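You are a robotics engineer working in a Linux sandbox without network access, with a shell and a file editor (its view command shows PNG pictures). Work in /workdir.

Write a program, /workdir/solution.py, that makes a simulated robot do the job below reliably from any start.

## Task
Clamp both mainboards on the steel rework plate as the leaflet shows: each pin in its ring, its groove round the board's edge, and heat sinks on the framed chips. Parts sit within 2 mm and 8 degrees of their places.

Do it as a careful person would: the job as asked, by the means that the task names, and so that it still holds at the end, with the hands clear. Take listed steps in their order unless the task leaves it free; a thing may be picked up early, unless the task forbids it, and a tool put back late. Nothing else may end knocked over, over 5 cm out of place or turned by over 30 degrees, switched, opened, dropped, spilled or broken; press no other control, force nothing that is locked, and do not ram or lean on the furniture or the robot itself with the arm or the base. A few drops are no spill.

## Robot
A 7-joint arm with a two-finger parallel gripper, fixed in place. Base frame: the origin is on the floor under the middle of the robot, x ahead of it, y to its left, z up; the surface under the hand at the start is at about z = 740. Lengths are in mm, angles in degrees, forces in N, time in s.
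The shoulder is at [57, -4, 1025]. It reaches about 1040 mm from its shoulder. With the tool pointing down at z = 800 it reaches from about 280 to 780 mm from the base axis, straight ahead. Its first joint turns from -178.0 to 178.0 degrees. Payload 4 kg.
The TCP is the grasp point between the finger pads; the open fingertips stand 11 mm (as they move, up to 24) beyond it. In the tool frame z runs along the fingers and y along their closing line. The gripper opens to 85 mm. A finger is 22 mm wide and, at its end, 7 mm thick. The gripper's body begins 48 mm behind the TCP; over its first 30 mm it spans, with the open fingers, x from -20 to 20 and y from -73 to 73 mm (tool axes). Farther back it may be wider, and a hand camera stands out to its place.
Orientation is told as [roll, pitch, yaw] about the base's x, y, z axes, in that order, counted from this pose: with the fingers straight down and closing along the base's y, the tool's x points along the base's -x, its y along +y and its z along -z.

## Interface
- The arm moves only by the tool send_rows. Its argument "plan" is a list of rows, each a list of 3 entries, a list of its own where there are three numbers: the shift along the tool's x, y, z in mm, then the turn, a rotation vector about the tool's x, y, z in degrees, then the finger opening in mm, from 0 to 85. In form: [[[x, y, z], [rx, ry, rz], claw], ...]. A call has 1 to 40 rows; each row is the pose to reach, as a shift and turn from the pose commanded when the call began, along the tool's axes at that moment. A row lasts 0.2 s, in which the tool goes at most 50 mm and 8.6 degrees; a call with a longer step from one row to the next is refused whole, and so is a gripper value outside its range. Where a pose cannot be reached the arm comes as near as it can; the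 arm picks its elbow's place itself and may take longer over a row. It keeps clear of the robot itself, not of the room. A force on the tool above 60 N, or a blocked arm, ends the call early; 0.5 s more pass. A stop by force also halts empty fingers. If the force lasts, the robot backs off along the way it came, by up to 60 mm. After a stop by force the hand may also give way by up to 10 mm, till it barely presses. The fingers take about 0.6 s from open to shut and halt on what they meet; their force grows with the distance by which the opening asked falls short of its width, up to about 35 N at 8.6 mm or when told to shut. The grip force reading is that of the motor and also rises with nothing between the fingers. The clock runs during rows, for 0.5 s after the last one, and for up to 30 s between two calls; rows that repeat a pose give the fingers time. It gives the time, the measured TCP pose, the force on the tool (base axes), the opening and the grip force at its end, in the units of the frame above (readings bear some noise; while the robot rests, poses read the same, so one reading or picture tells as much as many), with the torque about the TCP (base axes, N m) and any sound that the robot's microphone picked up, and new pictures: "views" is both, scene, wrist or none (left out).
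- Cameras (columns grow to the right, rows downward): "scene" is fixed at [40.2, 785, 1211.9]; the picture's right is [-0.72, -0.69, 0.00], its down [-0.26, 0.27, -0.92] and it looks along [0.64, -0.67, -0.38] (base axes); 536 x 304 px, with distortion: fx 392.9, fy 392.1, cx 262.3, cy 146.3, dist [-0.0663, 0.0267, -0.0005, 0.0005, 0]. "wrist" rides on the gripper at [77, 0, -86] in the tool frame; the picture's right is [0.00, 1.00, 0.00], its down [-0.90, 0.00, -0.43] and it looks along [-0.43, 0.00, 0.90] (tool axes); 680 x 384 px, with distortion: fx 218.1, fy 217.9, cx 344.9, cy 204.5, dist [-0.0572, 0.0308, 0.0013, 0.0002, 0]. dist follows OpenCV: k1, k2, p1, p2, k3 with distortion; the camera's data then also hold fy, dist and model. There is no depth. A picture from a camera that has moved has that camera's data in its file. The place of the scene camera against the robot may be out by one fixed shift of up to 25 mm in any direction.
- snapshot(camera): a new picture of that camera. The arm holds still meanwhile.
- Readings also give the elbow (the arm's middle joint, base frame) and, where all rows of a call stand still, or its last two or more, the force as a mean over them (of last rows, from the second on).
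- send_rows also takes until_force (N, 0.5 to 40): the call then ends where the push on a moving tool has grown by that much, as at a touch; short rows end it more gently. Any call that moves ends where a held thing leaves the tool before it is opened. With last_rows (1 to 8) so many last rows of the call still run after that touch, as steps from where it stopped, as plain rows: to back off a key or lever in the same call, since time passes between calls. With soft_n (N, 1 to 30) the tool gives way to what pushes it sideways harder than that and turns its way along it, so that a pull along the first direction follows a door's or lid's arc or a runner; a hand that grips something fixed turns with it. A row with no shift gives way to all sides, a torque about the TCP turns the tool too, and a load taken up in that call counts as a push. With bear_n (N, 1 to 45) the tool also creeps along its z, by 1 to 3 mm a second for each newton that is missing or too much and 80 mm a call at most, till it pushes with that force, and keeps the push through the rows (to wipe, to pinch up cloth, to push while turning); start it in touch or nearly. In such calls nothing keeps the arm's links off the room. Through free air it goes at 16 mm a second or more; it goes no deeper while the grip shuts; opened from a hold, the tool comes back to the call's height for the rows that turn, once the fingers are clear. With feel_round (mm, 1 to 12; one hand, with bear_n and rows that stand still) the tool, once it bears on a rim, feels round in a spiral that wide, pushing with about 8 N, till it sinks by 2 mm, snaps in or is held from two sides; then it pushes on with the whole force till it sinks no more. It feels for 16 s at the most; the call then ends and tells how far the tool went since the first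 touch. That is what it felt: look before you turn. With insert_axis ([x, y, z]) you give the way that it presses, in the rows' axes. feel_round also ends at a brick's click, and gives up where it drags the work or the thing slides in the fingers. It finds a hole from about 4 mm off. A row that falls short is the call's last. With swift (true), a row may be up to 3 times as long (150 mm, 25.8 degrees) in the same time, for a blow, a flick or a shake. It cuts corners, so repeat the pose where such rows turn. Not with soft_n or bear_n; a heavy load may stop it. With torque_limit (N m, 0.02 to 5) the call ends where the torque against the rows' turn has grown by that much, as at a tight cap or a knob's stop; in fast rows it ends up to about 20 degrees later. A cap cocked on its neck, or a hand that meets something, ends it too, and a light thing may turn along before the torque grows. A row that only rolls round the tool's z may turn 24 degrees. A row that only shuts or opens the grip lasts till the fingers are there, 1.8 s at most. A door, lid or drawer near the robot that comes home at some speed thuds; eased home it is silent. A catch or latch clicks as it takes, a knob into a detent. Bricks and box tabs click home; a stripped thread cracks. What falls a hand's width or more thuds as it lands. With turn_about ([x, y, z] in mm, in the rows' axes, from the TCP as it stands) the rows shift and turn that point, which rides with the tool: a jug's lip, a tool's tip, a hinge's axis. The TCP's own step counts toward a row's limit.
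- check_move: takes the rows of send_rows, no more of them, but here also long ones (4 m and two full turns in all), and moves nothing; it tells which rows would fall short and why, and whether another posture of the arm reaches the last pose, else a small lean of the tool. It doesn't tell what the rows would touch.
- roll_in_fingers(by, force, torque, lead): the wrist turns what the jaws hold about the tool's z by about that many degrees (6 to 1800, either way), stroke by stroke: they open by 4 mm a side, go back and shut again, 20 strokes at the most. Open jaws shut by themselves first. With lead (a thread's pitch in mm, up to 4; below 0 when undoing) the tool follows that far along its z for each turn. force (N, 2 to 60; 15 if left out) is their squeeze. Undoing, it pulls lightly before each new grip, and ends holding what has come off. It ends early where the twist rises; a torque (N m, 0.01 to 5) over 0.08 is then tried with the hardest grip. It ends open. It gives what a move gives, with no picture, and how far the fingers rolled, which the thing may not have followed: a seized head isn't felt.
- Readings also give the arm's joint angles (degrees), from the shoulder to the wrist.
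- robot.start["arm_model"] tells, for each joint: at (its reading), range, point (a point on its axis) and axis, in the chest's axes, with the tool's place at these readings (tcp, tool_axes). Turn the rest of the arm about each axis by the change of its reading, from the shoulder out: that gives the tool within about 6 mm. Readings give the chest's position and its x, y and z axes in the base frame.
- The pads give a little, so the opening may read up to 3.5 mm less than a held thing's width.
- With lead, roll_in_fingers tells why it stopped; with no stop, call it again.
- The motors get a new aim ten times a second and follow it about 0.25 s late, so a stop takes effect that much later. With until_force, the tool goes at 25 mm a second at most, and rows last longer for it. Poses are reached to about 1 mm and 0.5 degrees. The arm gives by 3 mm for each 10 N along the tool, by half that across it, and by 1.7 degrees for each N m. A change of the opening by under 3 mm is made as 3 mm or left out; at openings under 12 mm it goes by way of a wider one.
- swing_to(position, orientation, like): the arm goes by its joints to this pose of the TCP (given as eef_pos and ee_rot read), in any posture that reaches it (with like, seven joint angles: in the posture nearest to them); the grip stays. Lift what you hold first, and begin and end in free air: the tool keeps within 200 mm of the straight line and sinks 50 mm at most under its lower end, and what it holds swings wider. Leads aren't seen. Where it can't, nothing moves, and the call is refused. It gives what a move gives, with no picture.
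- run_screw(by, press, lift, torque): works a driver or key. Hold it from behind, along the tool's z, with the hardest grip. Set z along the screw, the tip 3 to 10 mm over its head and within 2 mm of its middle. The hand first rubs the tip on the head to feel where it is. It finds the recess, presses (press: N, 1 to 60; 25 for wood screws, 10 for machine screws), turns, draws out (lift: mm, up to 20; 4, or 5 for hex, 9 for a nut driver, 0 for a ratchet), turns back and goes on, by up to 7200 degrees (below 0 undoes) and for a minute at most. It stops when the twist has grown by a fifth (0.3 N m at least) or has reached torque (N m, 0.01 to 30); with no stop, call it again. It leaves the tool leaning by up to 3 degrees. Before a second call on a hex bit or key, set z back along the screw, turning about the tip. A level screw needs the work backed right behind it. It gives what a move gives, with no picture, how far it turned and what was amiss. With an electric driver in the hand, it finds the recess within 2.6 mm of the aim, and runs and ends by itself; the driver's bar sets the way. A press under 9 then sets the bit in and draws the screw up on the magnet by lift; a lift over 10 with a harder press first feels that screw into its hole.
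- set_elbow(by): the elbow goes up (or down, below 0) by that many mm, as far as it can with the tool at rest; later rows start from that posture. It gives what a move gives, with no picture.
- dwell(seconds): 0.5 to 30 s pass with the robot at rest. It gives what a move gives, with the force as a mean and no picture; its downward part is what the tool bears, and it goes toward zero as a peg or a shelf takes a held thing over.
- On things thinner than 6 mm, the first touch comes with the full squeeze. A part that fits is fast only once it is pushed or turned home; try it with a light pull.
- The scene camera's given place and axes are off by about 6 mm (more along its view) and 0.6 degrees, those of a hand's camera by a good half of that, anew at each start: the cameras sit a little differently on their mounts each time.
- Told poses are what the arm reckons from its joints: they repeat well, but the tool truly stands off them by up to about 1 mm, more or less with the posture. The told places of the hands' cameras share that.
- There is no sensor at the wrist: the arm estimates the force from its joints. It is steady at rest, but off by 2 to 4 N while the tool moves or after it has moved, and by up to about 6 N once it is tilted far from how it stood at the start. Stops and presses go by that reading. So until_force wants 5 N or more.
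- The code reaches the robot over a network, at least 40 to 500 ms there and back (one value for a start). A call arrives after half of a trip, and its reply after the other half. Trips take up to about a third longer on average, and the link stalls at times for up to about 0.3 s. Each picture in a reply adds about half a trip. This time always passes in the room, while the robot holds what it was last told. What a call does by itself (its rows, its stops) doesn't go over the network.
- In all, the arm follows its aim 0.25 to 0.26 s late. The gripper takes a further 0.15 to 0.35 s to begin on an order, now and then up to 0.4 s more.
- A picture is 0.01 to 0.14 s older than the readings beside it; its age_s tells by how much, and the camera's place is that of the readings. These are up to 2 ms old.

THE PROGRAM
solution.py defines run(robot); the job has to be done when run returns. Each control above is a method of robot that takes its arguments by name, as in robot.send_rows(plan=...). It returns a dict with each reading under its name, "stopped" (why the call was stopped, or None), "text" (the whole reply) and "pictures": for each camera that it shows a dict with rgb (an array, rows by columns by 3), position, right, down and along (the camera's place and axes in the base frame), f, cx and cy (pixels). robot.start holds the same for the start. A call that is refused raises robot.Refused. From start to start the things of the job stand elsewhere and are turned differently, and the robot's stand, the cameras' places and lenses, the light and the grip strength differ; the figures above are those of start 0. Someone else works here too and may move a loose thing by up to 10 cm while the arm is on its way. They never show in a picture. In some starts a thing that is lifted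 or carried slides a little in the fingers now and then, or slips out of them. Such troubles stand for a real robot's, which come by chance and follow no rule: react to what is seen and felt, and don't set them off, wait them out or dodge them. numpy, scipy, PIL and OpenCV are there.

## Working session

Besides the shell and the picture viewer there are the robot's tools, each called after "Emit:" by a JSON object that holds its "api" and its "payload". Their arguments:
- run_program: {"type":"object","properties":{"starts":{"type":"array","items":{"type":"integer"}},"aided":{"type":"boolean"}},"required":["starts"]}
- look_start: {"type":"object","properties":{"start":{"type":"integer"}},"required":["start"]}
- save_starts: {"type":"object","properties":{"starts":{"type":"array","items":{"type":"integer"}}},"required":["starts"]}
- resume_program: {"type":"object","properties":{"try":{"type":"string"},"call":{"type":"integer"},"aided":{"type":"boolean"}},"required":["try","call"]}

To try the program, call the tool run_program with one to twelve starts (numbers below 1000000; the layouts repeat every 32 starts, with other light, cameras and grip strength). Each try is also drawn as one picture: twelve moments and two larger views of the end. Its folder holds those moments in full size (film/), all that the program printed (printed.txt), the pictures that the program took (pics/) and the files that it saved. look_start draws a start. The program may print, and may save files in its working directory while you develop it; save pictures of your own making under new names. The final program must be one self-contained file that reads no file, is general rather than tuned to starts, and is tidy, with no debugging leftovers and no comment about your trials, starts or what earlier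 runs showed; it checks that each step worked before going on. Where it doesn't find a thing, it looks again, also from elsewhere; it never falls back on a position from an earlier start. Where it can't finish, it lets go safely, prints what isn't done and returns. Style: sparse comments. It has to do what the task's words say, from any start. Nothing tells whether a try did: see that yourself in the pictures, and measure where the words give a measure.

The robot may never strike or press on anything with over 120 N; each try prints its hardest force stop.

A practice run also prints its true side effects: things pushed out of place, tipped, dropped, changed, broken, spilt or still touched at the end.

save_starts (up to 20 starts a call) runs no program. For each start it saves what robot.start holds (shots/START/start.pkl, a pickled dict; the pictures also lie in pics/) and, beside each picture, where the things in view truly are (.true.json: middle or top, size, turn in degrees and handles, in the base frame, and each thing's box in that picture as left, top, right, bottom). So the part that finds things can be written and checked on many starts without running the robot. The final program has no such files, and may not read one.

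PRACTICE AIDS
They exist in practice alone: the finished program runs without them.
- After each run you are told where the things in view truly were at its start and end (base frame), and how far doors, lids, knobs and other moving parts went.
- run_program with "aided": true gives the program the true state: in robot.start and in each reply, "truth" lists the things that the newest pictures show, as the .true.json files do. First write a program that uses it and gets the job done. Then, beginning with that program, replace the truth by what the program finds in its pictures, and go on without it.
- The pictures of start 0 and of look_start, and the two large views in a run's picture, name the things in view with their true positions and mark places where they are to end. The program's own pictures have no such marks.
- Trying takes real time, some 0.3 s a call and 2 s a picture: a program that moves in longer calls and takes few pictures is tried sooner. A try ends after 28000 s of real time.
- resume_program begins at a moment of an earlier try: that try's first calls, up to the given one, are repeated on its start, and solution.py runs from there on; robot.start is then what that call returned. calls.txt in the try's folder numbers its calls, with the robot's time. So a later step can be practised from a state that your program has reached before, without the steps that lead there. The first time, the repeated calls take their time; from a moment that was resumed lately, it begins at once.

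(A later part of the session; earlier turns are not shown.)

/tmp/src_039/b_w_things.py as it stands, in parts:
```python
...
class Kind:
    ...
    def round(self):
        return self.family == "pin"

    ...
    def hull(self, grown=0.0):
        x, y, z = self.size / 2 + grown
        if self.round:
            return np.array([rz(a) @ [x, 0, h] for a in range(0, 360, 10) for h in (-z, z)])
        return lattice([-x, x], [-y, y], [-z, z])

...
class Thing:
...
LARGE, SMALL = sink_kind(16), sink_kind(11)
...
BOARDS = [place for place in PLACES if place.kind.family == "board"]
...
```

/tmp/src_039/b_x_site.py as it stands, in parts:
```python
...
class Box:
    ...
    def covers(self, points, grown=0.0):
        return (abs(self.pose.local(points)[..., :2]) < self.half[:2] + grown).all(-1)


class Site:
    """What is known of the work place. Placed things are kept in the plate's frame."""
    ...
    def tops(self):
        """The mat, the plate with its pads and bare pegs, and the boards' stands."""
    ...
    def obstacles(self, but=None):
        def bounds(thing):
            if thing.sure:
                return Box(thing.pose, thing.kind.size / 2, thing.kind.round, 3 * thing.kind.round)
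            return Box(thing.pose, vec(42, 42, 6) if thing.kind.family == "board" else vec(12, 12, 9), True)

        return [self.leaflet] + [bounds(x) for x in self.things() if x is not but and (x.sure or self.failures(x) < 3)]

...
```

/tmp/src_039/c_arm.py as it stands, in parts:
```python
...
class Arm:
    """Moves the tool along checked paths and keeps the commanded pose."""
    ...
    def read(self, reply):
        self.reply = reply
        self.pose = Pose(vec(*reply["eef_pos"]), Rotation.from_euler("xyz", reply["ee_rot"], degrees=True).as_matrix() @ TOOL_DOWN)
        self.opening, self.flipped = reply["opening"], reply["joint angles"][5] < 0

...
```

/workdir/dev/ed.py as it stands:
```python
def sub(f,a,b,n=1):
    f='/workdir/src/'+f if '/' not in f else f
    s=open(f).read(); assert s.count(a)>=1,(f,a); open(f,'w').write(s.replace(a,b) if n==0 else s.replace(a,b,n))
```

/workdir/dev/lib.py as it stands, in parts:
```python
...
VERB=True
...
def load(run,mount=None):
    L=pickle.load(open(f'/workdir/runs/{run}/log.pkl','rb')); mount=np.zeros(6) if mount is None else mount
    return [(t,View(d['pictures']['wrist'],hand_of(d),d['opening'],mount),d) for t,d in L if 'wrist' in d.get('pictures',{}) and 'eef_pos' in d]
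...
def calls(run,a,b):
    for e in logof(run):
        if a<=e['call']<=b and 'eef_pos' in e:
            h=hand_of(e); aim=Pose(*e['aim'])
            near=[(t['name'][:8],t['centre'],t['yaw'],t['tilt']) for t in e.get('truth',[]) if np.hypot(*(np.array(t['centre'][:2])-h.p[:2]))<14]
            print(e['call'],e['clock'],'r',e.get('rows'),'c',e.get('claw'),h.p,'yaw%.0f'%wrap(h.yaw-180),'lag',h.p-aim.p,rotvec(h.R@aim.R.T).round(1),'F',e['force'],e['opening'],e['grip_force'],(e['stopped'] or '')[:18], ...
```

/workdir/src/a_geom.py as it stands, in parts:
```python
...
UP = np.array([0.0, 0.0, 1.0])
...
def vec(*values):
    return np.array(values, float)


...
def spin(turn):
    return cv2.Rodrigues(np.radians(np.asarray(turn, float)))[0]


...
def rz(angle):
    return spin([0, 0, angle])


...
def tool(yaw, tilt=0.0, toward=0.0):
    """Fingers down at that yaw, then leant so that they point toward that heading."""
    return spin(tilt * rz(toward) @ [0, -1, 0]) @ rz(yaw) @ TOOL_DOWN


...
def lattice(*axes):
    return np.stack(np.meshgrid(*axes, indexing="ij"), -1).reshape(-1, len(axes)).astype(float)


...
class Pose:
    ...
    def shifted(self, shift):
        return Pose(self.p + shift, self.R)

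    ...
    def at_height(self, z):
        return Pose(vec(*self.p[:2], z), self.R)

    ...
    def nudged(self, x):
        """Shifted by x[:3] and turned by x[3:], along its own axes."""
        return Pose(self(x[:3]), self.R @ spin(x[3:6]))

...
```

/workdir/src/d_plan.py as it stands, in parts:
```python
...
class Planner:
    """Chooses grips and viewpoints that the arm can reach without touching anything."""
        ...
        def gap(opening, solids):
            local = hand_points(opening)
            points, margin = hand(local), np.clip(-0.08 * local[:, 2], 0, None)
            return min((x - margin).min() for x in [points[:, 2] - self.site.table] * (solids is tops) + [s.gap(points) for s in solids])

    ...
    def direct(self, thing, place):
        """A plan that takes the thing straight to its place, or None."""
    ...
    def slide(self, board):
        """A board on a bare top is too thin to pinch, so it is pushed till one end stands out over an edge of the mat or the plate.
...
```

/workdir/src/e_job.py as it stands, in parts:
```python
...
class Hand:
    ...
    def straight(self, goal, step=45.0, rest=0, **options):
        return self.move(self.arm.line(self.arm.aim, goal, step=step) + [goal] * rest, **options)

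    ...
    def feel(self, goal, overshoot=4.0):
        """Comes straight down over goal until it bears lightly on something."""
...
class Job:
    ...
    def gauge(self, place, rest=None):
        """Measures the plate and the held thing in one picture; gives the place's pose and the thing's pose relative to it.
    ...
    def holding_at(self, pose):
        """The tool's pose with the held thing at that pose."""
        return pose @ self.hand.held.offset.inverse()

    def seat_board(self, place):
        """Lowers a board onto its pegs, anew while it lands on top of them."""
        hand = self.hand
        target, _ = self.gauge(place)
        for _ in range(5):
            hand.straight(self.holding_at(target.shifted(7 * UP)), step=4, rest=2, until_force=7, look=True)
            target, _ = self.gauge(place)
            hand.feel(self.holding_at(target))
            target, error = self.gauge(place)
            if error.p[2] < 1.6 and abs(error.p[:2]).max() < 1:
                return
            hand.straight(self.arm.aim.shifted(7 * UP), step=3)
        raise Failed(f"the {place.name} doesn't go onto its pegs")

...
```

View /workdir/runs/050_start105/film.png

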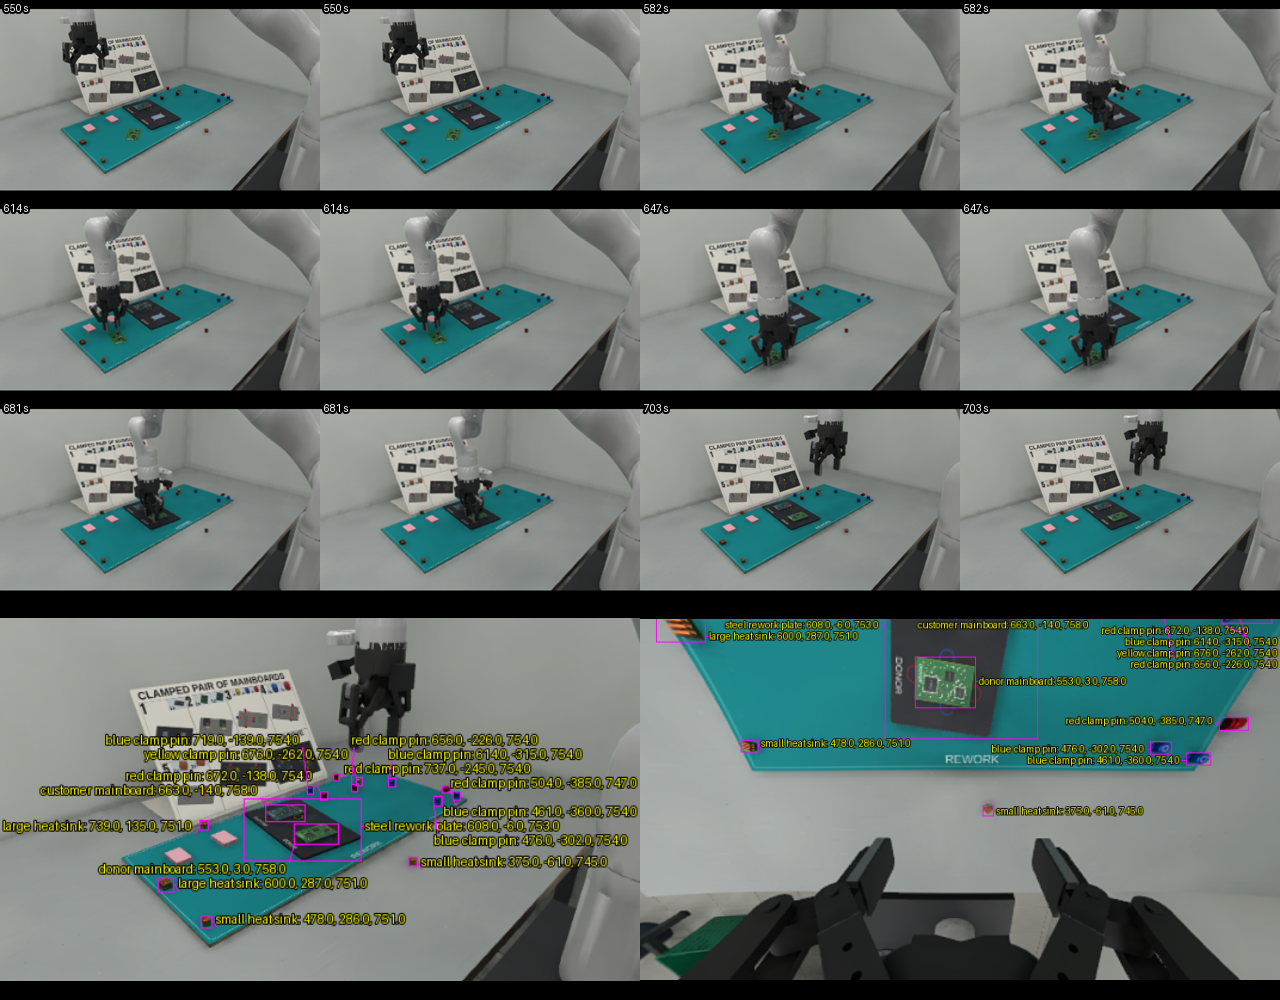

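```bash
cd /workdir && sed -n 1,120p src/c_arm.py; cat dev/devhead.py; cat dev/lib.py
```

```text
@cache
def hand_points(opening):
    """Points on the outside of the hand, in the tool frame."""
    tip, half = tip_length(opening), opening / 2
    finger = np.vstack([
        lattice(np.linspace(-9, 9, 5), [half, half + 3.5, half + 7], [tip]),
        lattice([-11, 11], [half, half + 7], tip - vec(2, 8, 14, 20, 28, 37)),
        lattice([-7, 0, 7], [half + 12], tip - vec(5, 10, 20, 30)),
        lattice([-14, 0, 14], [half + 8, half + 24], [tip - 38]),
        lattice([-20, 0, 20], [10, 30, 50 + half / 2], [-35, -48, -78])])
    round_ = np.radians(np.arange(0, 360, 30))
    wrist = np.vstack([np.c_[46 * np.cos(round_), 46 * np.sin(round_), np.full(12, z)] for z in (-80, -130, -200, -310)])
    camera = np.vstack([lattice([x], np.linspace(-26, 26, 5), [z]) for x, z in ((58, -92), (79, -82), (100, -73), (110, -100))])
    return np.vstack([finger, finger * [1, -1, 1], wrist, camera])


class Arm:
    """Moves the tool along checked paths and keeps the commanded pose."""

    def __init__(self, robot):
        self.robot = robot
        model = robot.start["arm_model"]
        joints = np.array(model["point"]) + robot.start["chest position"]
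        tcp = np.array(model["tcp"]) + robot.start["chest position"]
        self.shoulder = vec(*joints[0, :2], joints[1, 2])
        self.upper, self.fore, self.hand = np.linalg.norm(np.diff([joints[1], joints[3], joints[5], tcp], axis=0), axis=1)
        self.read(robot.start)
        self.aim, self.claw = self.pose, 85.0

    def read(self, reply):
        self.reply = reply
        self.pose = Pose(vec(*reply["eef_pos"]), Rotation.from_euler("xyz", reply["ee_rot"], degrees=True).as_matrix() @ TOOL_DOWN)
        self.opening, self.flipped = reply["opening"], reply["joint angles"][5] < 0

    def joints(self, pose):
        """Joint angles with the elbow straight up, or None where they lack a margin to their limits."""
        w = pose.p - self.hand * pose.R[:, 2] - self.shoulder
        d = np.linalg.norm(w)
        bend = np.degrees(np.arccos(np.clip((d * d - self.upper ** 2 - self.fore ** 2) / (2 * self.upper * self.fore), -1, 1)))
        if not 19 < bend < 138:
            return None
        lift = np.degrees(np.arccos(w[2] / d) - np.arcsin(self.fore * np.sin(np.radians(bend)) / d))
        M = (rz(heading(w)) @ spin([0, lift + bend, 0])).T @ pose.R
        q = vec(heading(w), lift, 0, bend, -heading(M[:, 2]), angle_between(M[:, 2], UP), wrap(heading(M[2]), 360))
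        return q if abs(q[4]) < 130 and 14 < q[5] < 110 and abs(q[6]) < 158 else None

    @staticmethod
    def line(a, b, long_way=False, step=45.0):
        """Poses from a (left out) to b, with lean and yaw changing evenly."""
        leans = [align(-UP, x.R[:, 2]) for x in (a, b)]
        yaws = [heading((lean.T @ x.R @ TOOL_DOWN)[:, 0]) for lean, x in zip(leans, (a, b))]
        la, lb = map(rotvec, leans)
        turn = wrap(yaws[1] - yaws[0])
        if long_way:
            turn -= np.copysign(360, turn)
        n = int(np.ceil(max(np.linalg.norm(b.p - a.p) / step, (abs(turn) + np.linalg.norm(lb - la)) / 7.8, 1e-6)))
        return [Pose(a.p + t * (b.p - a.p), spin(la + t * (lb - la)) @ rz(yaws[0] + t * turn) @ TOOL_DOWN)
                for t in np.arange(1, n + 1) / n]

    def route(self, a, b, free):
        """A path from a to b that the joints can follow and on which free(pose) holds."""
        def via(x, rise, pull):
            out = x.p[:2] - self.shoulder[:2]
            inner = vec(*(self.shoulder[:2] + out * (1 - pull + pull * 500 / np.linalg.norm(out))), x.p[2] + rise)
            return Pose(inner, x.R)

        def upright(x):
            return Pose(x.p, align(x.R[:, 2], -UP) @ x.R)

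        detours = [([a], [b])]
        for rise, pull in ((15, 0.3), (30, 0.6), (40, 1.0)):
            detours.append(([a, via(a, rise, pull)], [via(b, rise, pull), b]))
        va, vb = via(a, 50, 1.0), via(b, 50, 1.0)
        detours.append(([a, va, upright(va)], [upright(vb), vb, b]))
        for (head, tail), long_way in itertools.product(detours, (False, True)):
            stops = head + tail
            path = [x for i in range(len(stops) - 1) for x in self.line(stops[i], stops[i + 1], long_way and i == len(head) - 1)]
            q = [self.joints(x) for x in path]
            if any(x is None for x in q[1:]):
                continue
            q = [x for x in [self.joints(a)] + q if x is not None]
            if np.abs(np.diff(q, axis=0)).max(initial=0) < 40 and all(free(x) for x in path[:-1]):
                return path
        return None

    def follow(self, path, claw=None, look=False, **options):
        """Runs along the poses; returns False if a force ended the move early."""
        self.claw = self.claw if claw is None else float(np.clip(claw, 0, 85))
        while path:
            start, rows = self.aim, []
            for x in path[:40]:
                rel = start.inverse() @ x
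                if np.linalg.norm(rotvec(rel.R)) > 165:
                    break
                rows.append([rel.p.tolist(), rotvec(rel.R).tolist(), self.claw])
            last, part, path = path[len(rows) - 1], path[:len(rows)], path[len(rows):]
            self.read(self.robot.send_rows(plan=rows, views="wrist" if look and not path else "none", **options))
            if self.reply["stopped"] or np.linalg.norm(self.pose.p - last.p) > 6:
                passed = [x for a, b in zip([start] + part, part) for x in [a] + self.line(a, b, step=0.2)]
                nearest = min(passed, key=lambda x: np.linalg.norm(x.p - self.pose.p))
                on_path = np.linalg.norm(nearest.p - self.pose.p) < 1.5 and turn_between(nearest.R, self.pose.R) < 1
                self.aim = nearest if on_path else self.pose
                return False
            self.aim = last
        if "until_force" not in options:
            lag = self.aim.inverse() @ self.pose
            self.aim = self.aim.nudged(0.25 * np.r_[lag.p, rotvec(lag.R)])
        return True

    def swing(self, goal):
        euler = Rotation.from_matrix(goal.R @ TOOL_DOWN).as_euler("xyz", degrees=True)
        with suppress(self.robot.Refused):
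            self.read(self.robot.swing_to(position=goal.p.tolist(), orientation=euler.tolist(), like=self.joints(goal).tolist()))
        self.aim = goal if np.linalg.norm(self.pose.p - goal.p) < 4 else self.pose



import pickle, time
np.set_printoptions(precision=2, suppress=True, linewidth=200)
STATE = {"call": 0, "clock": 0.0}


def note(*a):
    print("[%d %.0f]" % (STATE["call"], STATE["clock"]), *a)


class Logged:
    def __init__(self, robot):
        self.r, self.start, self.Refused, self.log, self.job = robot, robot.start, robot.Refused, [], None

    def __getattr__(self, name):
        def call(**k):
            STATE["call"] += 1
            d = getattr(self.r, name)(**k)
            STATE["clock"] = d.get("clock", 0)
            e = {a: b for a, b in d.items() if a != "pictures"}
            e.update(call=STATE["call"], name=name, opts={a: b for a, b in k.items() if a != "plan"}, pic=bool(d.get("pictures")))
            if self.job:
                h, s = self.job.hand, self.job.site
                aim = self.job.arm.aim
                if "plan" in k:
                    aim = aim.nudged(np.r_[k["plan"][-1][0], k["plan"][-1][1]])
                    e["claw"], e["rows"] = k["plan"][-1][2], len(k["plan"])
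                e.update(aim=(aim.p, aim.R), mount=h.mount.copy(), level=s.level, plate=s.plate and (s.plate.p, s.plate.R),
                         held=h.held and (h.held.kind.colour, h.held.kind.size[0], h.held.offset.p, h.held.offset.R),
                         placed={PLACES.index(x): (p.p, p.R) for x, p in s.placed.items()})
            self.log.append(e)
            if d.get("stopped") and ("until_force" not in k or "force on the tool" not in d["stopped"]):
                note("STOP", d["stopped"])
            if d.get("sound"):
                note("SOUND", d["sound"])
            return d
        return call

    def save(self, last=False):
        pickle.dump(self.log, open("log.pkl", "wb"))
        if last:
            note("END")
            print(" " * 3000)
import glob,pickle,time,sys,json
for _f in sorted(glob.glob('/workdir/src/*.py')): exec(compile(open(_f).read(),_f,'exec'))
def note(*a):
    if VERB: print(*a)
VERB=True
np.set_printoptions(precision=2,suppress=True,linewidth=200)
def hand_of(d): return Pose(vec(*d["eef_pos"]), Rotation.from_euler("xyz", d["ee_rot"], degrees=True).as_matrix() @ TOOL_DOWN)
def load(run,mount=None):
    L=pickle.load(open(f'/workdir/runs/{run}/log.pkl','rb')); mount=np.zeros(6) if mount is None else mount
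    return [(t,View(d['pictures']['wrist'],hand_of(d),d['opening'],mount),d) for t,d in L if 'wrist' in d.get('pictures',{}) and 'eef_pos' in d]
def mont(ims,cols,out='/tmp/a.png'):
    ims=[np.clip(i,0,255).astype(np.uint8) for i in ims]; ims=[np.dstack([i]*3) if i.ndim==2 else i for i in ims]
    h=max(i.shape[0] for i in ims); w=max(i.shape[1] for i in ims)
    ims=[cv2.copyMakeBorder(np.ascontiguousarray(i),0,h-i.shape[0],0,w-i.shape[1],0) for i in ims]
    while len(ims)%cols: ims.append(ims[0]*0)
    cv2.imwrite(out,np.vstack([np.hstack(ims[i:i+cols]) for i in range(0,len(ims),cols)])[...,::-1])
def crop(v,P,half=30,sc=4,pts=(),txt=''):
    u=np.round(v.project(np.array(P,float))).astype(int); u=np.clip(u,0,[679,383])
    im=cv2.copyMakeBorder(v.rgb,half,half,half,half,0)[u[1]:u[1]+2*half,u[0]:u[0]+2*half]
    im=cv2.resize(im,None,fx=sc,fy=sc,interpolation=cv2.INTER_CUBIC)
    for k,Q in enumerate(pts):
        for q in (v.project(Q) if Q.shape[-1]==3 else Q).reshape(-1,2):
            cv2.circle(im,tuple(np.round(((q-u+half+.5)*sc-.5)*16).astype(int)),14,[(255,0,255),(0,255,0),(255,255,0)][k%3],-1,16,4)
    cv2.putText(im,txt,(2,12),0,.42,(255,255,0),1,16)
    return im
from PIL import Image
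def logof(run):
    L=pickle.load(open(f'/workdir/runs/{run}/log.pkl','rb'))
    F=sorted(glob.glob(f'/workdir/runs/{run}/pics/*_wrist.png'),key=lambda f:int(f.split('/')[-1].split('_')[0]))
    P=[e for e in L if e['pic']]
    for e,f in zip(P[::-1],F[::-1]): e['file']=f[:-4]
    return L
def viewof(run,e,mount=None):
    f=e['file']
    j=json.load(open(f+'.json')); j['rgb']=np.array(Image.open(f+'.png').convert('RGB'))
    return View(j,hand_of(e),e['opening'],e['mount'].copy() if mount is None else mount)
def calls(run,a,b):
    for e in logof(run):
        if a<=e['call']<=b and 'eef_pos' in e:
            h=hand_of(e); aim=Pose(*e['aim'])
            near=[(t['name'][:8],t['centre'],t['yaw'],t['tilt']) for t in e.get('truth',[]) if np.hypot(*(np.array(t['centre'][:2])-h.p[:2]))<14]
            print(e['call'],e['clock'],'r',e.get('rows'),'c',e.get('claw'),h.p,'yaw%.0f'%wrap(h.yaw-180),'lag',h.p-aim.p,rotvec(h.R@aim.R.T).round(1),'F',e['force'],e['opening'],e['grip_force'],(e['stopped'] or '')[:18],near if e['pic'] else '')
```

```bash
cd /workdir && python3 - <<'E' 2>&1 | cut -c1-170
exec(open('dev/lib.py').read())
calls('050_start105',205,224)
E
```

```text
205 646.7 r 2 c 41.0 [418.  217.6 764. ] yaw168 lag [ 0.09 -0.46 -0.17] [-0.1 -0.3 -0.3] F [-0.3, 0.6, -0.3] 45.9 19.3  
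206 648.8 r 7 c 41.0 [417.8 217.9 801. ] yaw168 lag [-0.13 -0.05 -0.08] [-0.  -0.2 -0.2] F [0.1, -0.5, -2.3] 45.9 19.5  
207 652.2 r 14 c 41.0 [555.9  29.2 801.2] yaw82 lag [-0.1  -0.13  0.13] [-0.2  0.1  0.4] F [-0.2, 0.4, -0.7] 45.9 20.0  []
208 654.5 r 7 c 41.0 [556.7  31.  781.5] yaw82 lag [ 0.42  0.55 -0.18] [ 0.2  0.2 -0. ] F [-0.9, -0.6, 0.6] 45.9 19.6  []
209 657.6 r 16 c 41.0 [557.3  30.9 777.7] yaw82 lag [0.83 0.26 7.22] [ 0.2  0.2 -0.1] F [-1.2, -0.1, 0.8] 45.9 19.9 stopped in row 11: 
210 658.8 r 3 c 41.0 [556.9  31.  777.3] yaw82 lag [0.43 0.36 1.8 ] [ 0.3  0.2 -0.1] F [-2.2, -0.1, 4.0] 45.9 19.9  []
211 660.3 r 3 c 41.0 [556.9  31.1 782.9] yaw82 lag [0.43 0.46 0.4 ] [ 0.2  0.1 -0.1] F [-0.5, 0.0, -1.8] 45.9 20.3  
212 661.5 r 3 c 41.0 [556.5  31.2 781.8] yaw82 lag [-0.14  0.58  0.03] [ 0.2 -0.1 -0.2] F [-0.6, -0.1, -1.4] 45.9 19.6  []
213 664.6 r 16 c 41.0 [556.7  31.3 777. ] yaw82 lag [0.24 0.4  6.3 ] [-0.1  0.2 -0.2] F [-0.6, -0.1, 0.1] 45.9 20.0 stopped in row 11: 
214 665.8 r 3 c 41.0 [556.9  31.3 777. ] yaw82 lag [0.44 0.4  2.2 ] [-0.   0.3 -0.2] F [-1.5, -0.1, 3.8] 45.9 19.6  []
215 667.2 r 3 c 41.0 [557.   31.7 782.4] yaw82 lag [0.54 0.8  0.6 ] [-0.1  0.2 -0.2] F [-0.8, 0.1, -1.5] 45.9 19.5  
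216 668.5 r 3 c 41.0 [557.   31.6 781.1] yaw82 lag [ 0.5   0.95 -0.39] [-0.1  0.2 -0.1] F [-0.7, 0.0, -1.0] 45.9 19.6  []
217 671.4 r 16 c 41.0 [556.8  31.3 777. ] yaw82 lag [0.07 0.43 6.34] [-0.1  0.2 -0.1] F [-0.6, 0.2, 0.3] 45.9 19.9 stopped in row 10: 
218 672.6 r 3 c 41.0 [557.   31.4 777. ] yaw82 lag [0.27 0.53 2.2 ] [ 0.   0.3 -0.1] F [-1.7, 0.3, 4.1] 45.9 19.8  []
219 674.1 r 3 c 41.0 [556.9  31.6 781.5] yaw82 lag [ 0.17  0.73 -0.3 ] [-0.1  0.2 -0.1] F [-0.5, 0.3, -1.7] 45.9 20.0  
220 675.3 r 3 c 41.0 [556.8  31.5 781.3] yaw82 lag [ 0.12  0.72 -0.31] [-0.1  0.3 -0.1] F [-0.6, 0.4, -1.6] 45.9 20.2  []
221 678.8 r 16 c 41.0 [556.5  31.3 774.6] yaw82 lag [-0.07  0.49  4.16] [-0.   0.2 -0.1] F [-0.4, 0.3, 0.8] 45.9 20.8 stopped in row 13: 
222 680.0 r 3 c 41.0 [556.8  31.2 774.5] yaw82 lag [0.23 0.39 2.1 ] [-0.   0.1 -0.1] F [-1.5, 0.4, 4.4] 45.9 19.5  []
223 681.1 r 1 c 41.0 [556.8  31.3 774.6] yaw82 lag [0.  0.1 0.1] [-0.   0.2 -0.1] F [-0.3, 0.4, 0.9] 45.9 19.7  
224 682.5 r 2 c 54.0 [556.8  31.3 774.6] yaw82 lag [0.  0.1 0.1] [-0.   0.2 -0.1] F [-0.2, 0.3, 0.5] 54.1 0.0  
```

```bash
cd /workdir && python3 - <<'E' 2>&1 | cut -c1-170
exec(open('dev/lib.py').read())
import re,os
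tries=Counter(); rows=[]
for d in sorted(glob.glob('runs/039_*')+glob.glob('runs/041_*')+glob.glob('runs/037_*')):
    t=open(d+'/printed.txt').read().split('\n'); cur=None; n=0; g=[]
    for l in t:
        m=re.match(r'\[(\d+) \d+\] == (.*?) (green|blue|red|yellow|copper|navy|\w+) \d',l)
        if ' == ' in l:
            if cur and n: tries[n]+=1
            cur=('== customer board' in l or '== donor board' in l); n=0; g=[]
        if cur and 'gauge' in l:
            e=np.array(re.findall(r'error \[([^\]]*)\]',l)[0].split(),float); g.append(e)
            if len(g)>1 and 5<g[-2][2]<9 and e[2]<4: rows.append(np.r_[g[-2][:2],e])
        if cur and 'feel' in l: n+=1
print(tries)
rows=np.array(rows); bad=rows[:,4]>1.6
print('ok',(~bad).sum(),rows[~bad].mean(0),rows[~bad].std(0)); print(rows[bad])
E
```

```text
Counter({1: 70, 2: 5, 3: 2, 4: 1})
ok 70 [-0.08  0.09 -0.05  0.12  0.2 ] [0.29 0.33 0.34 0.22 0.37]
[[ 0.6   0.5   0.11 -0.37  3.23]
 [ 0.61  0.22  1.39  0.07  3.8 ]
 [-0.46 -0.78 -0.06  0.14  2.58]
 [ 0.2   0.17 -0.03 -0.04  2.57]
 [-0.96  0.51 -0.02  0.04  2.52]
 [-0.18  0.71  0.1   0.33  2.5 ]]
```

```bash
cd /workdir && python3 - <<'E'
exec(open('dev/ed.py').read())
sub('e_job.py','''        hand = self.hand
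        target, _ = self.gauge(place)
        for _ in range(5):
            hand.straight(self.holding_at(target.shifted(7 * UP)), step=4, rest=2, until_force=7, look=True)
            target, _ = self.gauge(place)
            hand.feel(self.holding_at(target))
            target, error = self.gauge(place)
            if error.p[2] < 1.6 and abs(error.p[:2]).max() < 1:
                return
''','''        hand, allowance = self.hand, np.zeros(3)
        target, _ = self.gauge(place)
        for _ in range(5):
            hand.straight(self.holding_at(target.shifted(7 * UP)), step=4, rest=2, until_force=7, look=True)
            target, _ = self.gauge(place)
            hand.feel(self.holding_at(target.shifted(allowance)))
            target, error = self.gauge(place)
            if error.p[2] < 1.6 and abs(error.p[:2]).max() < 1:
                return
            allowance -= target.R @ (np.clip(error.p, -0.8, 0.8) * [0.5, 0.5, 0])
''')
E
cat src/b_x_site.py
```

```text
class Chart:
    """The table top at height z as seen from above, blended from the steepest sights that have at least that slant."""
    CELL = 1.5

    def __init__(self, views, z, slant=0):
        xs, ys = np.arange(215, 960, self.CELL), np.arange(-750, 750, self.CELL)
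        self.points = lattice(xs, ys, [z]).reshape(len(xs), len(ys), 3)
        total, weights = 0, 1e-12
        for view in views:
            rgb, seen = view.colours(self.points)
            sight = view.camera.p - self.points
            steep = sight[..., 2] / np.linalg.norm(sight, axis=2)
            weight = (seen * np.where(steep > np.cos(np.radians(slant)), 1e-5, steep ** 12))[..., None]
            total, weights = total + rgb * weight, weights + weight
        self.rgb = (total / weights).astype(np.float32)

    def blobs(self, mask, least, most=np.inf):
        """Masks of the patches with an area in that range, the largest first."""
        _, labels, stats, _ = cv2.connectedComponentsWithStats(mask)
        areas = stats[1:, cv2.CC_STAT_AREA] * self.CELL ** 2
        return [labels == i + 1 for i in np.argsort(-areas) if least < areas[i] < most]

    def rectangle(self, blob):
        """Pose and size of the rectangle round a patch, with its x along the longer side."""
        middle, size, angle = cv2.minAreaRect(self.points[blob][:, :2].astype(np.float32))
        return Pose(vec(*middle, self.points[0, 0, 2]), rz(angle + 90 * (size[0] < size[1]))), vec(max(size), min(size))


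@dataclass
class Box:
    pose: Pose
    half: np.ndarray
    round: bool = False
    bevel: float = 0.0

    def gap(self, points):
        q = abs(self.pose.local(points))
        if self.round:
            q[..., 0], q[..., 1] = np.hypot(q[..., 0], q[..., 1]), 0
        q -= self.half - self.bevel
        return np.linalg.norm(np.maximum(q, 0), axis=-1) + np.minimum(q.max(-1), 0) - self.bevel

    def covers(self, points, grown=0.0):
        return (abs(self.pose.local(points)[..., :2]) < self.half[:2] + grown).all(-1)


class Site:
    """What is known of the work place. Placed things are kept in the plate's frame."""

    def __init__(self):
        self.level = 752.0  # top of the plate, until it is felt
        self.mat = self.leaflet = self.plate = None
        self.loose, self.placed, self.stands, self.setbacks = [], {}, [], []

    @property
    def table(self):
        return self.level - 12

    @property
    def travel_level(self):
        return self.level + 26

    def things(self):
        return self.loose + [Thing(place.kind, self.plate @ pose, True) for place, pose in self.placed.items()]

    def target(self, place):
        """Where a thing is to go, in the plate's frame. A heat sink goes by its board."""
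        if place.kind.family == "sink":
            return self.placed[place.board] @ place.board.pose.inverse() @ place.pose
        return place.pose

    def nearly_placed(self, thing):
        return thing.sure and any(place.kind is thing.kind and np.linalg.norm(self.plate(place.pose.p) - thing.pose.p) < 6 for place in PLACES)

    def failures(self, thing):
        return sum(np.linalg.norm(point - thing.pose.p) < 12 for point in self.setbacks)

    def tops(self):
        """The mat, the plate with its pads and bare pegs, and the boards' stands."""
        tops = [self.mat, Box(self.plate.shifted(-3 * UP), PLATE_SIZE / 2), *self.stands]
        for board, pegs in PEGS.items():
            pad = self.plate @ board.pose.at_height(0)
            tops.append(Box(pad, vec(14, 24, 4)))
            tops += [Box(pad.nudged([*peg, 0, 0, 0, 0]), vec(3, 3, 7), True) for peg in pegs if board not in self.placed]
        return tops

    def board_heights(self, point):
        """Where a level board's middle may be: on the plate or a pad, or else on a stand, the mat or the table."""
        return self.level + 1.7 + (vec(0, 4) if self.tops()[1].covers(point) else vec(2, -6, -12))

    def floors(self, point):
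        """The heights on which a thing near that point may rest."""
        boards = [Box(t.pose.shifted(-UP), t.kind.size / 2) for t in self.things() if t.kind.family == "board"]
        near = vec(*point[:2], self.level) + lattice([-3, 3], [-3, 3], [0])
        heights = [np.where(box.covers(near), box.pose.p[2] + box.half[2], self.table) for box in self.tops() + boards]
        return set(np.max(heights, axis=0))

    def obstacles(self, but=None):
        def bounds(thing):
            if thing.sure:
                return Box(thing.pose, thing.kind.size / 2, thing.kind.round, 3 * thing.kind.round)
            return Box(thing.pose, vec(42, 42, 6) if thing.kind.family == "board" else vec(12, 12, 9), True)

        return [self.leaflet] + [bounds(x) for x in self.things() if x is not but and (x.sure or self.failures(x) < 3)]

    def marks(self, doubted=()):
        """The lines of the plate and of what is on it, less those that are covered or in doubt."""
        lines = PLATE
        for place in filter(self.placed.get, PLACES):
            pose, kind = self.placed[place], place.kind
            covered = Box(pose, kind.size / 2 + [0, 0, 50], kind.round).gap(lines.points) < (2 if kind.family == "sink" else 3.5)
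            lines = Lines.join([lines.only(~covered)] + [kind.top.moved(pose)] * (place not in doubted))
        return lines

    def small_things(self, but=None):
        return [thing for thing in self.things() if thing.sure and thing.kind.family != "board" and thing is not but]

    def find_mat(self, views):
        chart = Chart(views, self.level - 6)
        blobs = chart.blobs(closed(opened(teal(chart.rgb), 1), 3), 8000)
        if not blobs:
            raise Failed("the mat is not in sight")
        pose, size = chart.rectangle(np.any(blobs, axis=0))
        self.mat = Box(Pose(pose.p - 3 * UP, rz(wrap(pose.yaw + 90, 180))), vec(*size[::-1], 6) / 2)

    def find_leaflet(self, views):
        """The leaflet's foot is a long bright step behind the mat. Where it doesn't show, all behind the mat is kept clear."""
        depth, along = self.mat.half[0] + np.arange(8, 80), np.arange(-450, 450, 3.0)
        best, foot, half = 0, self.mat.pose.nudged([depth[0], 0, -3, 0, 0, 0]), 450
        for angle in np.arange(-4, 4.1, 0.25) if views else ():
            frame = self.mat.pose.turned(rz(angle)).at_height(self.table)
            shots = [view.colours(frame(lattice(depth, along, [0])).reshape(len(depth), -1, 3)) for view in views]
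            grey = sum(rgb.min(-1) * seen for rgb, seen in shots) / (sum(seen for _, seen in shots) + 1e-6) + 10
            step = np.log(grey[4:] / grey[:-4])
            totals = np.clip(step, -0.1, 0.25).sum(1)
            bright = np.flatnonzero(median_filter(step[totals.argmax()], 7) > 0.08)
            span = along[max(np.split(bright, np.flatnonzero(np.diff(bright) > 10) + 1), key=len)]
            if totals.max() > best and len(span) > 110:
                best, half = totals.max(), max(np.ptp(span) / 2, 212) + 5
                foot = frame.nudged([depth[totals.argmax() + 2], (span[0] + span[-1]) / 2, 0, 0, 0, 0])
        self.leaflet = Box(foot.turned(spin([0, 30, 0])).nudged([150, 0, 100, 0, 0, 0]), vec(150, half, 215))
        note("leaflet", self.mat.pose.local(foot.p), foot.yaw, half, "mat", self.mat.pose.p, self.mat.pose.yaw, self.mat.half)  # dev

    def work_area(self, chart):
        return self.mat.covers(chart.points, 220) & (self.leaflet.gap(chart.points * [1, 1, 0] + self.table * UP) > 1)

    def find_plate(self, views):
        chart = Chart(views, self.level)
        rgb = cv2.blur(chart.rgb, (3, 3))
        plain = abs(rgb[..., 0] - rgb[..., 1]) < 0.25 * rgb[..., 1]
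        steel = plain & self.mat.covers(chart.points, 60) & self.work_area(chart) & (rgb.max(-1) < 85)
        steel |= ~teal(rgb) & self.mat.covers(chart.points, -8)
        found = []
        for blob in chart.blobs(opened(closed(steel, 2), 30), 18000, 40000):
            pose = chart.rectangle(blob)[0]
            view = max(views, key=lambda v: v.sees(v.project(pose(PLATE.points))).mean() / np.linalg.norm(v.camera.p - pose.p))
            found += [self.marks().search([x], pose.turned(rz(flip)), 14, 1, np.arange(-4, 4.1)) for flip in (0, 180) for x in view.depths()]
        note("plate", np.array([s for x, s in found]))  # dev
        pose, score = max(found, key=lambda x: x[1], default=(None, 0))
        if score < 0.12:
            raise Failed("the plate is not in sight")
        self.plate = pose

    def sight_plate(self, view):
        """The plate's pose as this view alone has it, before the camera is calibrated; None if too few rings show."""
        def rings_in(view):
            found = [(ring.points.mean(0), *ring.search([view], self.plate, 16, 0.8)) for ring in RINGS]
            return [(point, view.project(pose(point)), score) for point, pose, score in found if score > 0.45]

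        found = max(map(rings_in, view.depths()), key=lambda rings: sum(score for _, _, score in rings))
        if len(found) < 5:
            return None
        points, pixels, _ = map(np.array, zip(*found))
        x = least_squares(lambda x: np.r_[np.ravel(view.project(self.plate.nudged(x)(points)) - pixels), 0.1 * x[:3], x[3:]], np.zeros(6), loss="soft_l1").x
        pose, share = Lines.join(RINGS).fit([view], self.plate.nudged(x), [2, 2, 2, 1, 1, 1])
        return pose if share > 0.6 else None

    def calibrate(self, views):
        """Finds how the camera sits on its mount, so that views from all round agree on the plate."""
        mount, plate = views[0].mount, self.plate.at_height(self.level)
        sights = [(view, pose.inverse() @ view.camera) for view in views if (pose := self.sight_plate(view))]
        if len(sights) < 4:
            raise Failed("too few of the plate's rings are in sight")

        def misses(x):
            poses = [plate.nudged(x[:6] * [1, 1, 0, 1, 1, 1]).inverse() @ view.told.nudged(x[6:]) @ camera.inverse() for view, camera in sights]
            return np.r_[np.ravel([np.r_[pose.p / 0.2, rotvec(pose.R) / 0.06] for pose in poses]), x[2:5] / 0.15, x[6:9] / 5, x[9:] / 0.5]

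        x = least_squares(misses, np.r_[np.zeros(6), mount]).x
        mount[:], self.plate = x[6:], plate.nudged(x[:6]).levelled()
        note("calibrate", len(sights), mount, self.plate.p, self.plate.yaw, x[3:5], "rms", np.sqrt((misses(x)[:-9].reshape(-1, 6) ** 2).mean(0)) * np.repeat([0.2, 0.06], 3))  # dev

    def track_plate(self, views, held=(), doubted=()):
        """Follows small moves of the plate; gives its pose as these views have it."""
        views, marks = [view.without(held) for view in views], self.marks(doubted)
        fits = []
        for reach, step, turns in ((4.2, 0.6, (-1, 0, 1)), (16, 0.8, np.arange(-7, 7.1))):
            fits.append(marks.fit(views, marks.search(views, self.plate, reach, step, turns)[0], [2, 2, 0.7, 0.12, 0.12, 1]))
            if fits[0][1] > 0.5:
                break
        pose, share = fits[-1] if fits[-1][1] > fits[0][1] + 0.15 else fits[0]
        note("   plate moved", self.plate.local(pose.p), rotvec(self.plate.R.T @ pose.R), "share", np.array([x[1] for x in fits]))  # dev
        if share < 0.3:
            raise Failed("the plate is not where it was")
        self.plate = pose.levelled().at_height(self.level)
        return pose

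    def find_loose(self, views):
        """Glare whitens what stands straight under the camera, so parts are sought once more in slanting sights."""
        chart = Chart(views, self.level + 3)
        area = self.work_area(chart)
        self.loose = self.find_boards(chart, area)
        self.loose += self.find_parts(chart, area, 14)
        self.loose += self.find_parts(Chart(views, self.level + 3, 22), area, 29)

    def find_boards(self, chart, area):
        """Boards are broad patches of fine grain."""
        green = chart.rgb[..., 1]
        grain = cv2.blur(abs(cv2.GaussianBlur(green, (0, 0), 0.6) - cv2.GaussianBlur(green, (0, 0), 1.5)), (3, 3))
        grain = np.where(area & ~teal(chart.rgb), np.minimum(grain - np.median(grain[teal(chart.rgb)]), 2.5), -1)
        for board in self.placed.keys() & BOARDS:
            grain[Box(self.plate @ board.pose, board.kind.size / 2).covers(chart.points, 4)] = -1
        grain = cv2.filter2D(grain, -1, disc(14) / disc(14).sum())
        _, g, b = np.moveaxis(cv2.blur(chart.rgb, (21, 21)), -1, 0)
        found = []
        for kind in (board.kind for board in BOARDS if board not in self.placed):
            score = grain * ((g > 1.13 * b) == (kind.colour == "green"))
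            blobs = chart.blobs((score > max(0.88 * score.max(), 1)).astype(np.uint8), 0)
            found += [Thing(kind, Pose(chart.points[blob].mean(0), np.eye(3))) for blob in blobs[:2]]
            note("   boards", kind.colour, [(chart.points[x].mean(0), score[x].max().round(2)) for x in chart.blobs((score > 1).astype(np.uint8), 0)])  # dev
        return found

    def find_parts(self, chart, area, apart):
        """Pins and heat sinks are small patches of strong colour, that far apart from the known ones."""
        rgb = cv2.blur(chart.rgb, (3, 3))
        hue, saturation, value = np.moveaxis(cv2.cvtColor(rgb, cv2.COLOR_RGB2HSV), -1, 0)
        pink = (abs(wrap(hue + 8)) < 18) & (saturation < 0.29)
        gaudy = area & (saturation > 0.22) & (saturation * value > 36) & ((hue < 70) | (hue > 207)) & ~pink
        for thing in self.things():
            if thing.kind.family != "board":
                gaudy &= np.linalg.norm((chart.points - thing.pose.p)[..., :2], axis=-1) > apart
        found = []
        for blob in chart.blobs(opened(gaudy, 2), 50, 900):
            tint, point = np.median(wrap(hue[blob])), chart.points[blob].mean(0)
            if tint < 11:
                kind = PINS["blue" if tint < -80 else "red"]
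            elif tint > 39 and np.median(saturation[blob]) > 0.42:
                kind = PINS["yellow"]
            else:
                kind = LARGE if blob.sum() * chart.CELL ** 2 > 215 else SMALL
            found.append(Thing(kind, Pose(vec(*point[:2], max(self.floors(point)) + 8), np.eye(3))))
            note("   blob", kind.colour, kind.size[0], point[:2].round(), round(tint), blob.sum() * 2.25, "%.2f" % np.median(saturation[blob]))  # dev
        return found
```

```bash
cd /workdir && cat > dev/slides.py <<'E'
exec(open('/workdir/dev/lib.py').read()); VERB=False
from multiprocessing import Pool
class R: pass
def setup(n):
    rb=R(); rb.start=pickle.load(open(f'/workdir/shots/{n}/start.pkl','rb')); return Arm(rb)
def trial(seed):
    rng=np.random.default_rng(seed)
    arm=setup(0); site=Site(); site.level=752.
    site.mat=Box(Pose(vec(589.8,-33,743),np.eye(3)),vec(149,339,3))
    site.leaflet=Box(Pose(vec(763,-31,740),spin([0,30,0])).nudged([150,0,100,0,0,0]),vec(150,219,215))
    site.plate=Pose(vec(608,-6,752),rz(172))
    site.stands=[Box(Pose(vec(665,y,750),rz(-90)),vec(14,24,4)) for y in (135,230)]
    site.placed={BOARDS[0]:BOARDS[0].pose}
    place=BOARDS[1]; pl=Planner(arm,site)
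    others=[Thing(LARGE,Pose(vec(*p,751),np.eye(3)),True) for p in ((739,135),(600,287),(478,286))]
    while True:
        p=vec(rng.uniform(470,700),rng.uniform(-60,260),0); pose=Pose(p,rz(rng.uniform(0,360)))
        pts=pose(place.kind.hull())
        on=site.tops()[1].covers(pose(lattice([-8,8],[-8,8],[0]))).all()
        pose=pose.at_height(753.7 if on else 747.7); pts=pose(lattice(np.linspace(-.5,.5,7)*place.kind.size[0],np.linspace(-.5,.5,7)*place.kind.size[1],[0]))
        site.loose=list(others)
        if min(b.gap(pts).min() for b in site.tops()[1+on:]+site.obstacles())>1.5: break
    th=Thing(place.kind,pose,True); site.loose.append(th); hist=[]; t=time.time()
    for k in range(8):
        if pl.direct(th,place): return seed,'ok',k,on,pose.p[:2].round(),round(pose.yaw),round(time.time()-t)
        w=pl.slide(th)
        if not w: return seed,'STUCK',k,on,pose.p[:2].round(),round(pose.yaw),th.pose.p[:2].round(),round(th.pose.yaw)
        th.pose=w[1][-1].nudged(np.r_[rng.normal(0,2,2),0,0,0,rng.normal(0,1)])
    return seed,'LOOP',k,on,pose.p[:2].round(),round(pose.yaw),th.pose.p[:2].round(),round(th.pose.yaw)
with Pool(8) as P: res=P.map(trial,range(48))
print(Counter((r[1],r[2]) for r in res))
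for r in res:
    if r[1]!='ok': print(*r)
print('time',max(r[-1] for r in res if r[1]=='ok'))
E
nproc; ls shots | head -3; OMP_NUM_THREADS=1 timeout 550 python3 dev/slides.py
```

```text
2
0
1
10
Counter({('ok', 2): 15, ('ok', 1): 11, ('LOOP', 7): 8, ('ok', 3): 8, ('STUCK', 3): 2, ('STUCK', 7): 2, ('ok', 4): 1, ('ok', 0): 1})
0 LOOP 7 True [617.  26.] 15 [601.  -1.] 12
3 LOOP 7 True [604. -30.] 156 [600. -29.] 156
6 LOOP 7 True [594.  50.] 133 [594. -62.] 169
11 LOOP 7 False [517. 117.] 174 [521. 123.] -180
15 LOOP 7 False [480. 123.] 53 [504. -33.] 91
22 STUCK 3 False [598. 134.] 18 [589.  78.] 53
24 LOOP 7 False [586. 121.] -155 [529. 121.] 180
27 STUCK 7 True [630.  40.] 44 [605.  17.] 41
28 LOOP 7 True [651.  45.] -65 [614.  38.] -29
39 STUCK 3 False [585. 113.] 49 [603.  68.] 48
45 LOOP 7 False [602. 109.] -85 [707. 180.] -93
46 STUCK 7 False [615. 188.] -176 [583.  73.] -141
time 21
```

```bash
cd /workdir && grep -n "PLATE_SIZE =" src/*.py; python3 - <<'E'
s=open('dev/slides.py').read()
s=s.replace("        th.pose=w[1][-1].nudged","        if TRACE: print('   ',seed,k,th.pose.p[:2].round(),round(th.pose.yaw),'pusher',w[0].tool.p[:2],len(w[1]))\n        th.pose=w[1][-1].nudged")
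s=s.replace("with Pool(8) as P: res=P.map(trial,range(48))","TRACE=len(sys.argv)>1\nwith Pool(1 if TRACE else 2) as P: res=P.map(trial,[int(x) for x in sys.argv[1:]] or range(48))")
s=s.replace("print('time',max(r[-1] for r in res if r[1]=='ok'))","")
open('dev/slides.py','w').write(s)
E
OMP_NUM_THREADS=1 timeout 550 python3 dev/slides.py 11 15 22 24 45 46 6 | cut -c1-100
```

```text
src/b_w_things.py:107:PLATE_SIZE = vec(224, 136, 6)
Counter({('LOOP', 7): 5, ('STUCK', 3): 1, ('STUCK', 7): 1})
11 LOOP 7 False [517. 117.] 174 [521. 123.] -180
15 LOOP 7 False [480. 123.] 53 [504. -33.] 91
22 STUCK 3 False [598. 134.] 18 [589.  78.] 53
24 LOOP 7 False [586. 121.] -155 [529. 121.] 180
45 LOOP 7 False [602. 109.] -85 [707. 180.] -93
46 STUCK 7 False [615. 188.] -176 [583.  73.] -141
6 LOOP 7 True [594.  50.] 133 [594. -62.] 169
```

```bash
cd /workdir && OMP_NUM_THREADS=1 timeout 550 python3 -u dev/slides.py 11 15 22 24 45 46 | cut -c1-100 | head -48
```

```text
    11 0 [517. 117.] 174 pusher [33. -0.] 10
    11 1 [543. 118.] 180 pusher [-33.   0.] 10
    11 2 [523. 121.] -180 pusher [33. -0.] 10
    11 3 [543. 121.] 179 pusher [-33.   0.] 10
    11 4 [521. 120.] 180 pusher [33. -0.] 10
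    11 5 [542. 118.] 180 pusher [-33.   0.] 10
    11 6 [521. 117.] -180 pusher [33. -0.] 10
    11 7 [541. 120.] 179 pusher [-33.   0.] 10
    15 0 [480. 123.] 53 pusher [33. -0.] 21
    15 1 [459.  72.] 86 pusher [33. -0.] 10
    15 2 [460.  53.] 92 pusher [33. -0.] 10
    15 3 [461.  32.] 90 pusher [33. -0.] 10
    15 4 [461.  10.] 92 pusher [33. -0.] 10
    15 5 [458. -11.] 92 pusher [33. -0.] 10
    15 6 [462. -33.] 91 pusher [ 0. 45.] 10
    15 7 [482. -32.] 92 pusher [ 0. 45.] 10
    22 0 [598. 134.] 18 pusher [33. -0.] 21
    22 1 [554. 108.] 55 pusher [ 0. 45.] 10
    22 2 [572.  93.] 53 pusher [ 0. 45.] 10
    24 0 [586. 121.] -155 pusher [-33.   0.] 16
    24 1 [547. 114.] -179 pusher [-33.   0.] 10
    24 2 [527. 114.] -179 pusher [33. -0.] 10
    24 3 [547. 116.] -178 pusher [-33.   0.] 10
    24 4 [525. 117.] -180 pusher [33. -0.] 10
    24 5 [548. 116.] 179 pusher [-33.   0.] 10
    24 6 [525. 120.] -179 pusher [33. -0.] 10
    24 7 [547. 118.] 179 pusher [-33.   0.] 10
    45 0 [602. 109.] -85 pusher [ -0. -45.] 10
    45 1 [624. 109.] -85 pusher [ -0. -45.] 10
    45 2 [647. 110.] -86 pusher [ -0. -45.] 10
    45 3 [669. 111.] -86 pusher [33. -0.] 10
    45 4 [667. 134.] -87 pusher [33. -0.] 10
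    45 5 [666. 159.] -87 pusher [33. -0.] 10
    45 6 [667. 182.] -90 pusher [ -0. -45.] 10
    45 7 [686. 184.] -91 pusher [ -0. -45.] 10
    46 0 [615. 188.] -176 pusher [ -0. -45.] 10
    46 1 [615. 166.] -176 pusher [ -0. -45.] 10
    46 2 [618. 146.] -176 pusher [-33.   0.] 10
    46 3 [593. 144.] -177 pusher [-33.   0.] 21
    46 4 [542. 125.] -142 pusher [ -0. -45.] 10
    46 5 [558. 109.] -141 pusher [ -0. -45.] 10
    46 6 [568.  94.] -142 pusher [ -0. -45.] 10
Counter({('LOOP', 7): 4, ('STUCK', 3): 1, ('STUCK', 7): 1})
11 LOOP 7 False [517. 117.] 174 [521. 123.] -180
15 LOOP 7 False [480. 123.] 53 [504. -33.] 91
22 STUCK 3 False [598. 134.] 18 [589.  78.] 53
24 LOOP 7 False [586. 121.] -155 [529. 121.] 180
45 LOOP 7 False [602. 109.] -85 [707. 180.] -93
```

```bash
cd /workdir && cp -r src /tmp/src_050 && sed -n 1,22p src/a_geom.py && grep -n -A9 "^def curve\|^def wrap" src/a_geom.py
```

```text
"""Clamps both mainboards on the rework plate: boards, then their pins, then the heat sinks."""
import copy
import itertools
from collections import Counter
from contextlib import suppress
from dataclasses import dataclass, replace
from functools import cache

import cv2
import numpy as np
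from scipy.ndimage import map_coordinates, median_filter
from scipy.optimize import least_squares
from scipy.spatial.transform import Rotation

UP = np.array([0.0, 0.0, 1.0])
TOOL_DOWN = np.diag([-1.0, 1.0, -1.0])
CAMERA = np.array([77.0, 0.0, -86.0])


class Failed(Exception):
    """A step did not work."""

52:def wrap(angle, period=360):
53-    return (angle + period / 2) % period - period / 2
54-
55-
56-def angle_between(a, b):
57-    return np.degrees(np.arccos(np.clip(np.dot(a, b), -1, 1)))
58-
59-
60-def align(a, b):
61-    """The least rotation that takes unit vector a to b."""
--
139:def curve(start, shift, turn):
140-    """Poses about 3 mm apart from start on, which go by shift along their own axes while they turn evenly."""
141-    path, n = [start], 1 + int(np.linalg.norm(shift) / 3)
142-    for _ in range(n):
143-        path.append(path[-1].nudged(np.r_[shift, 0, 0, turn] / n))
144-    return path
```

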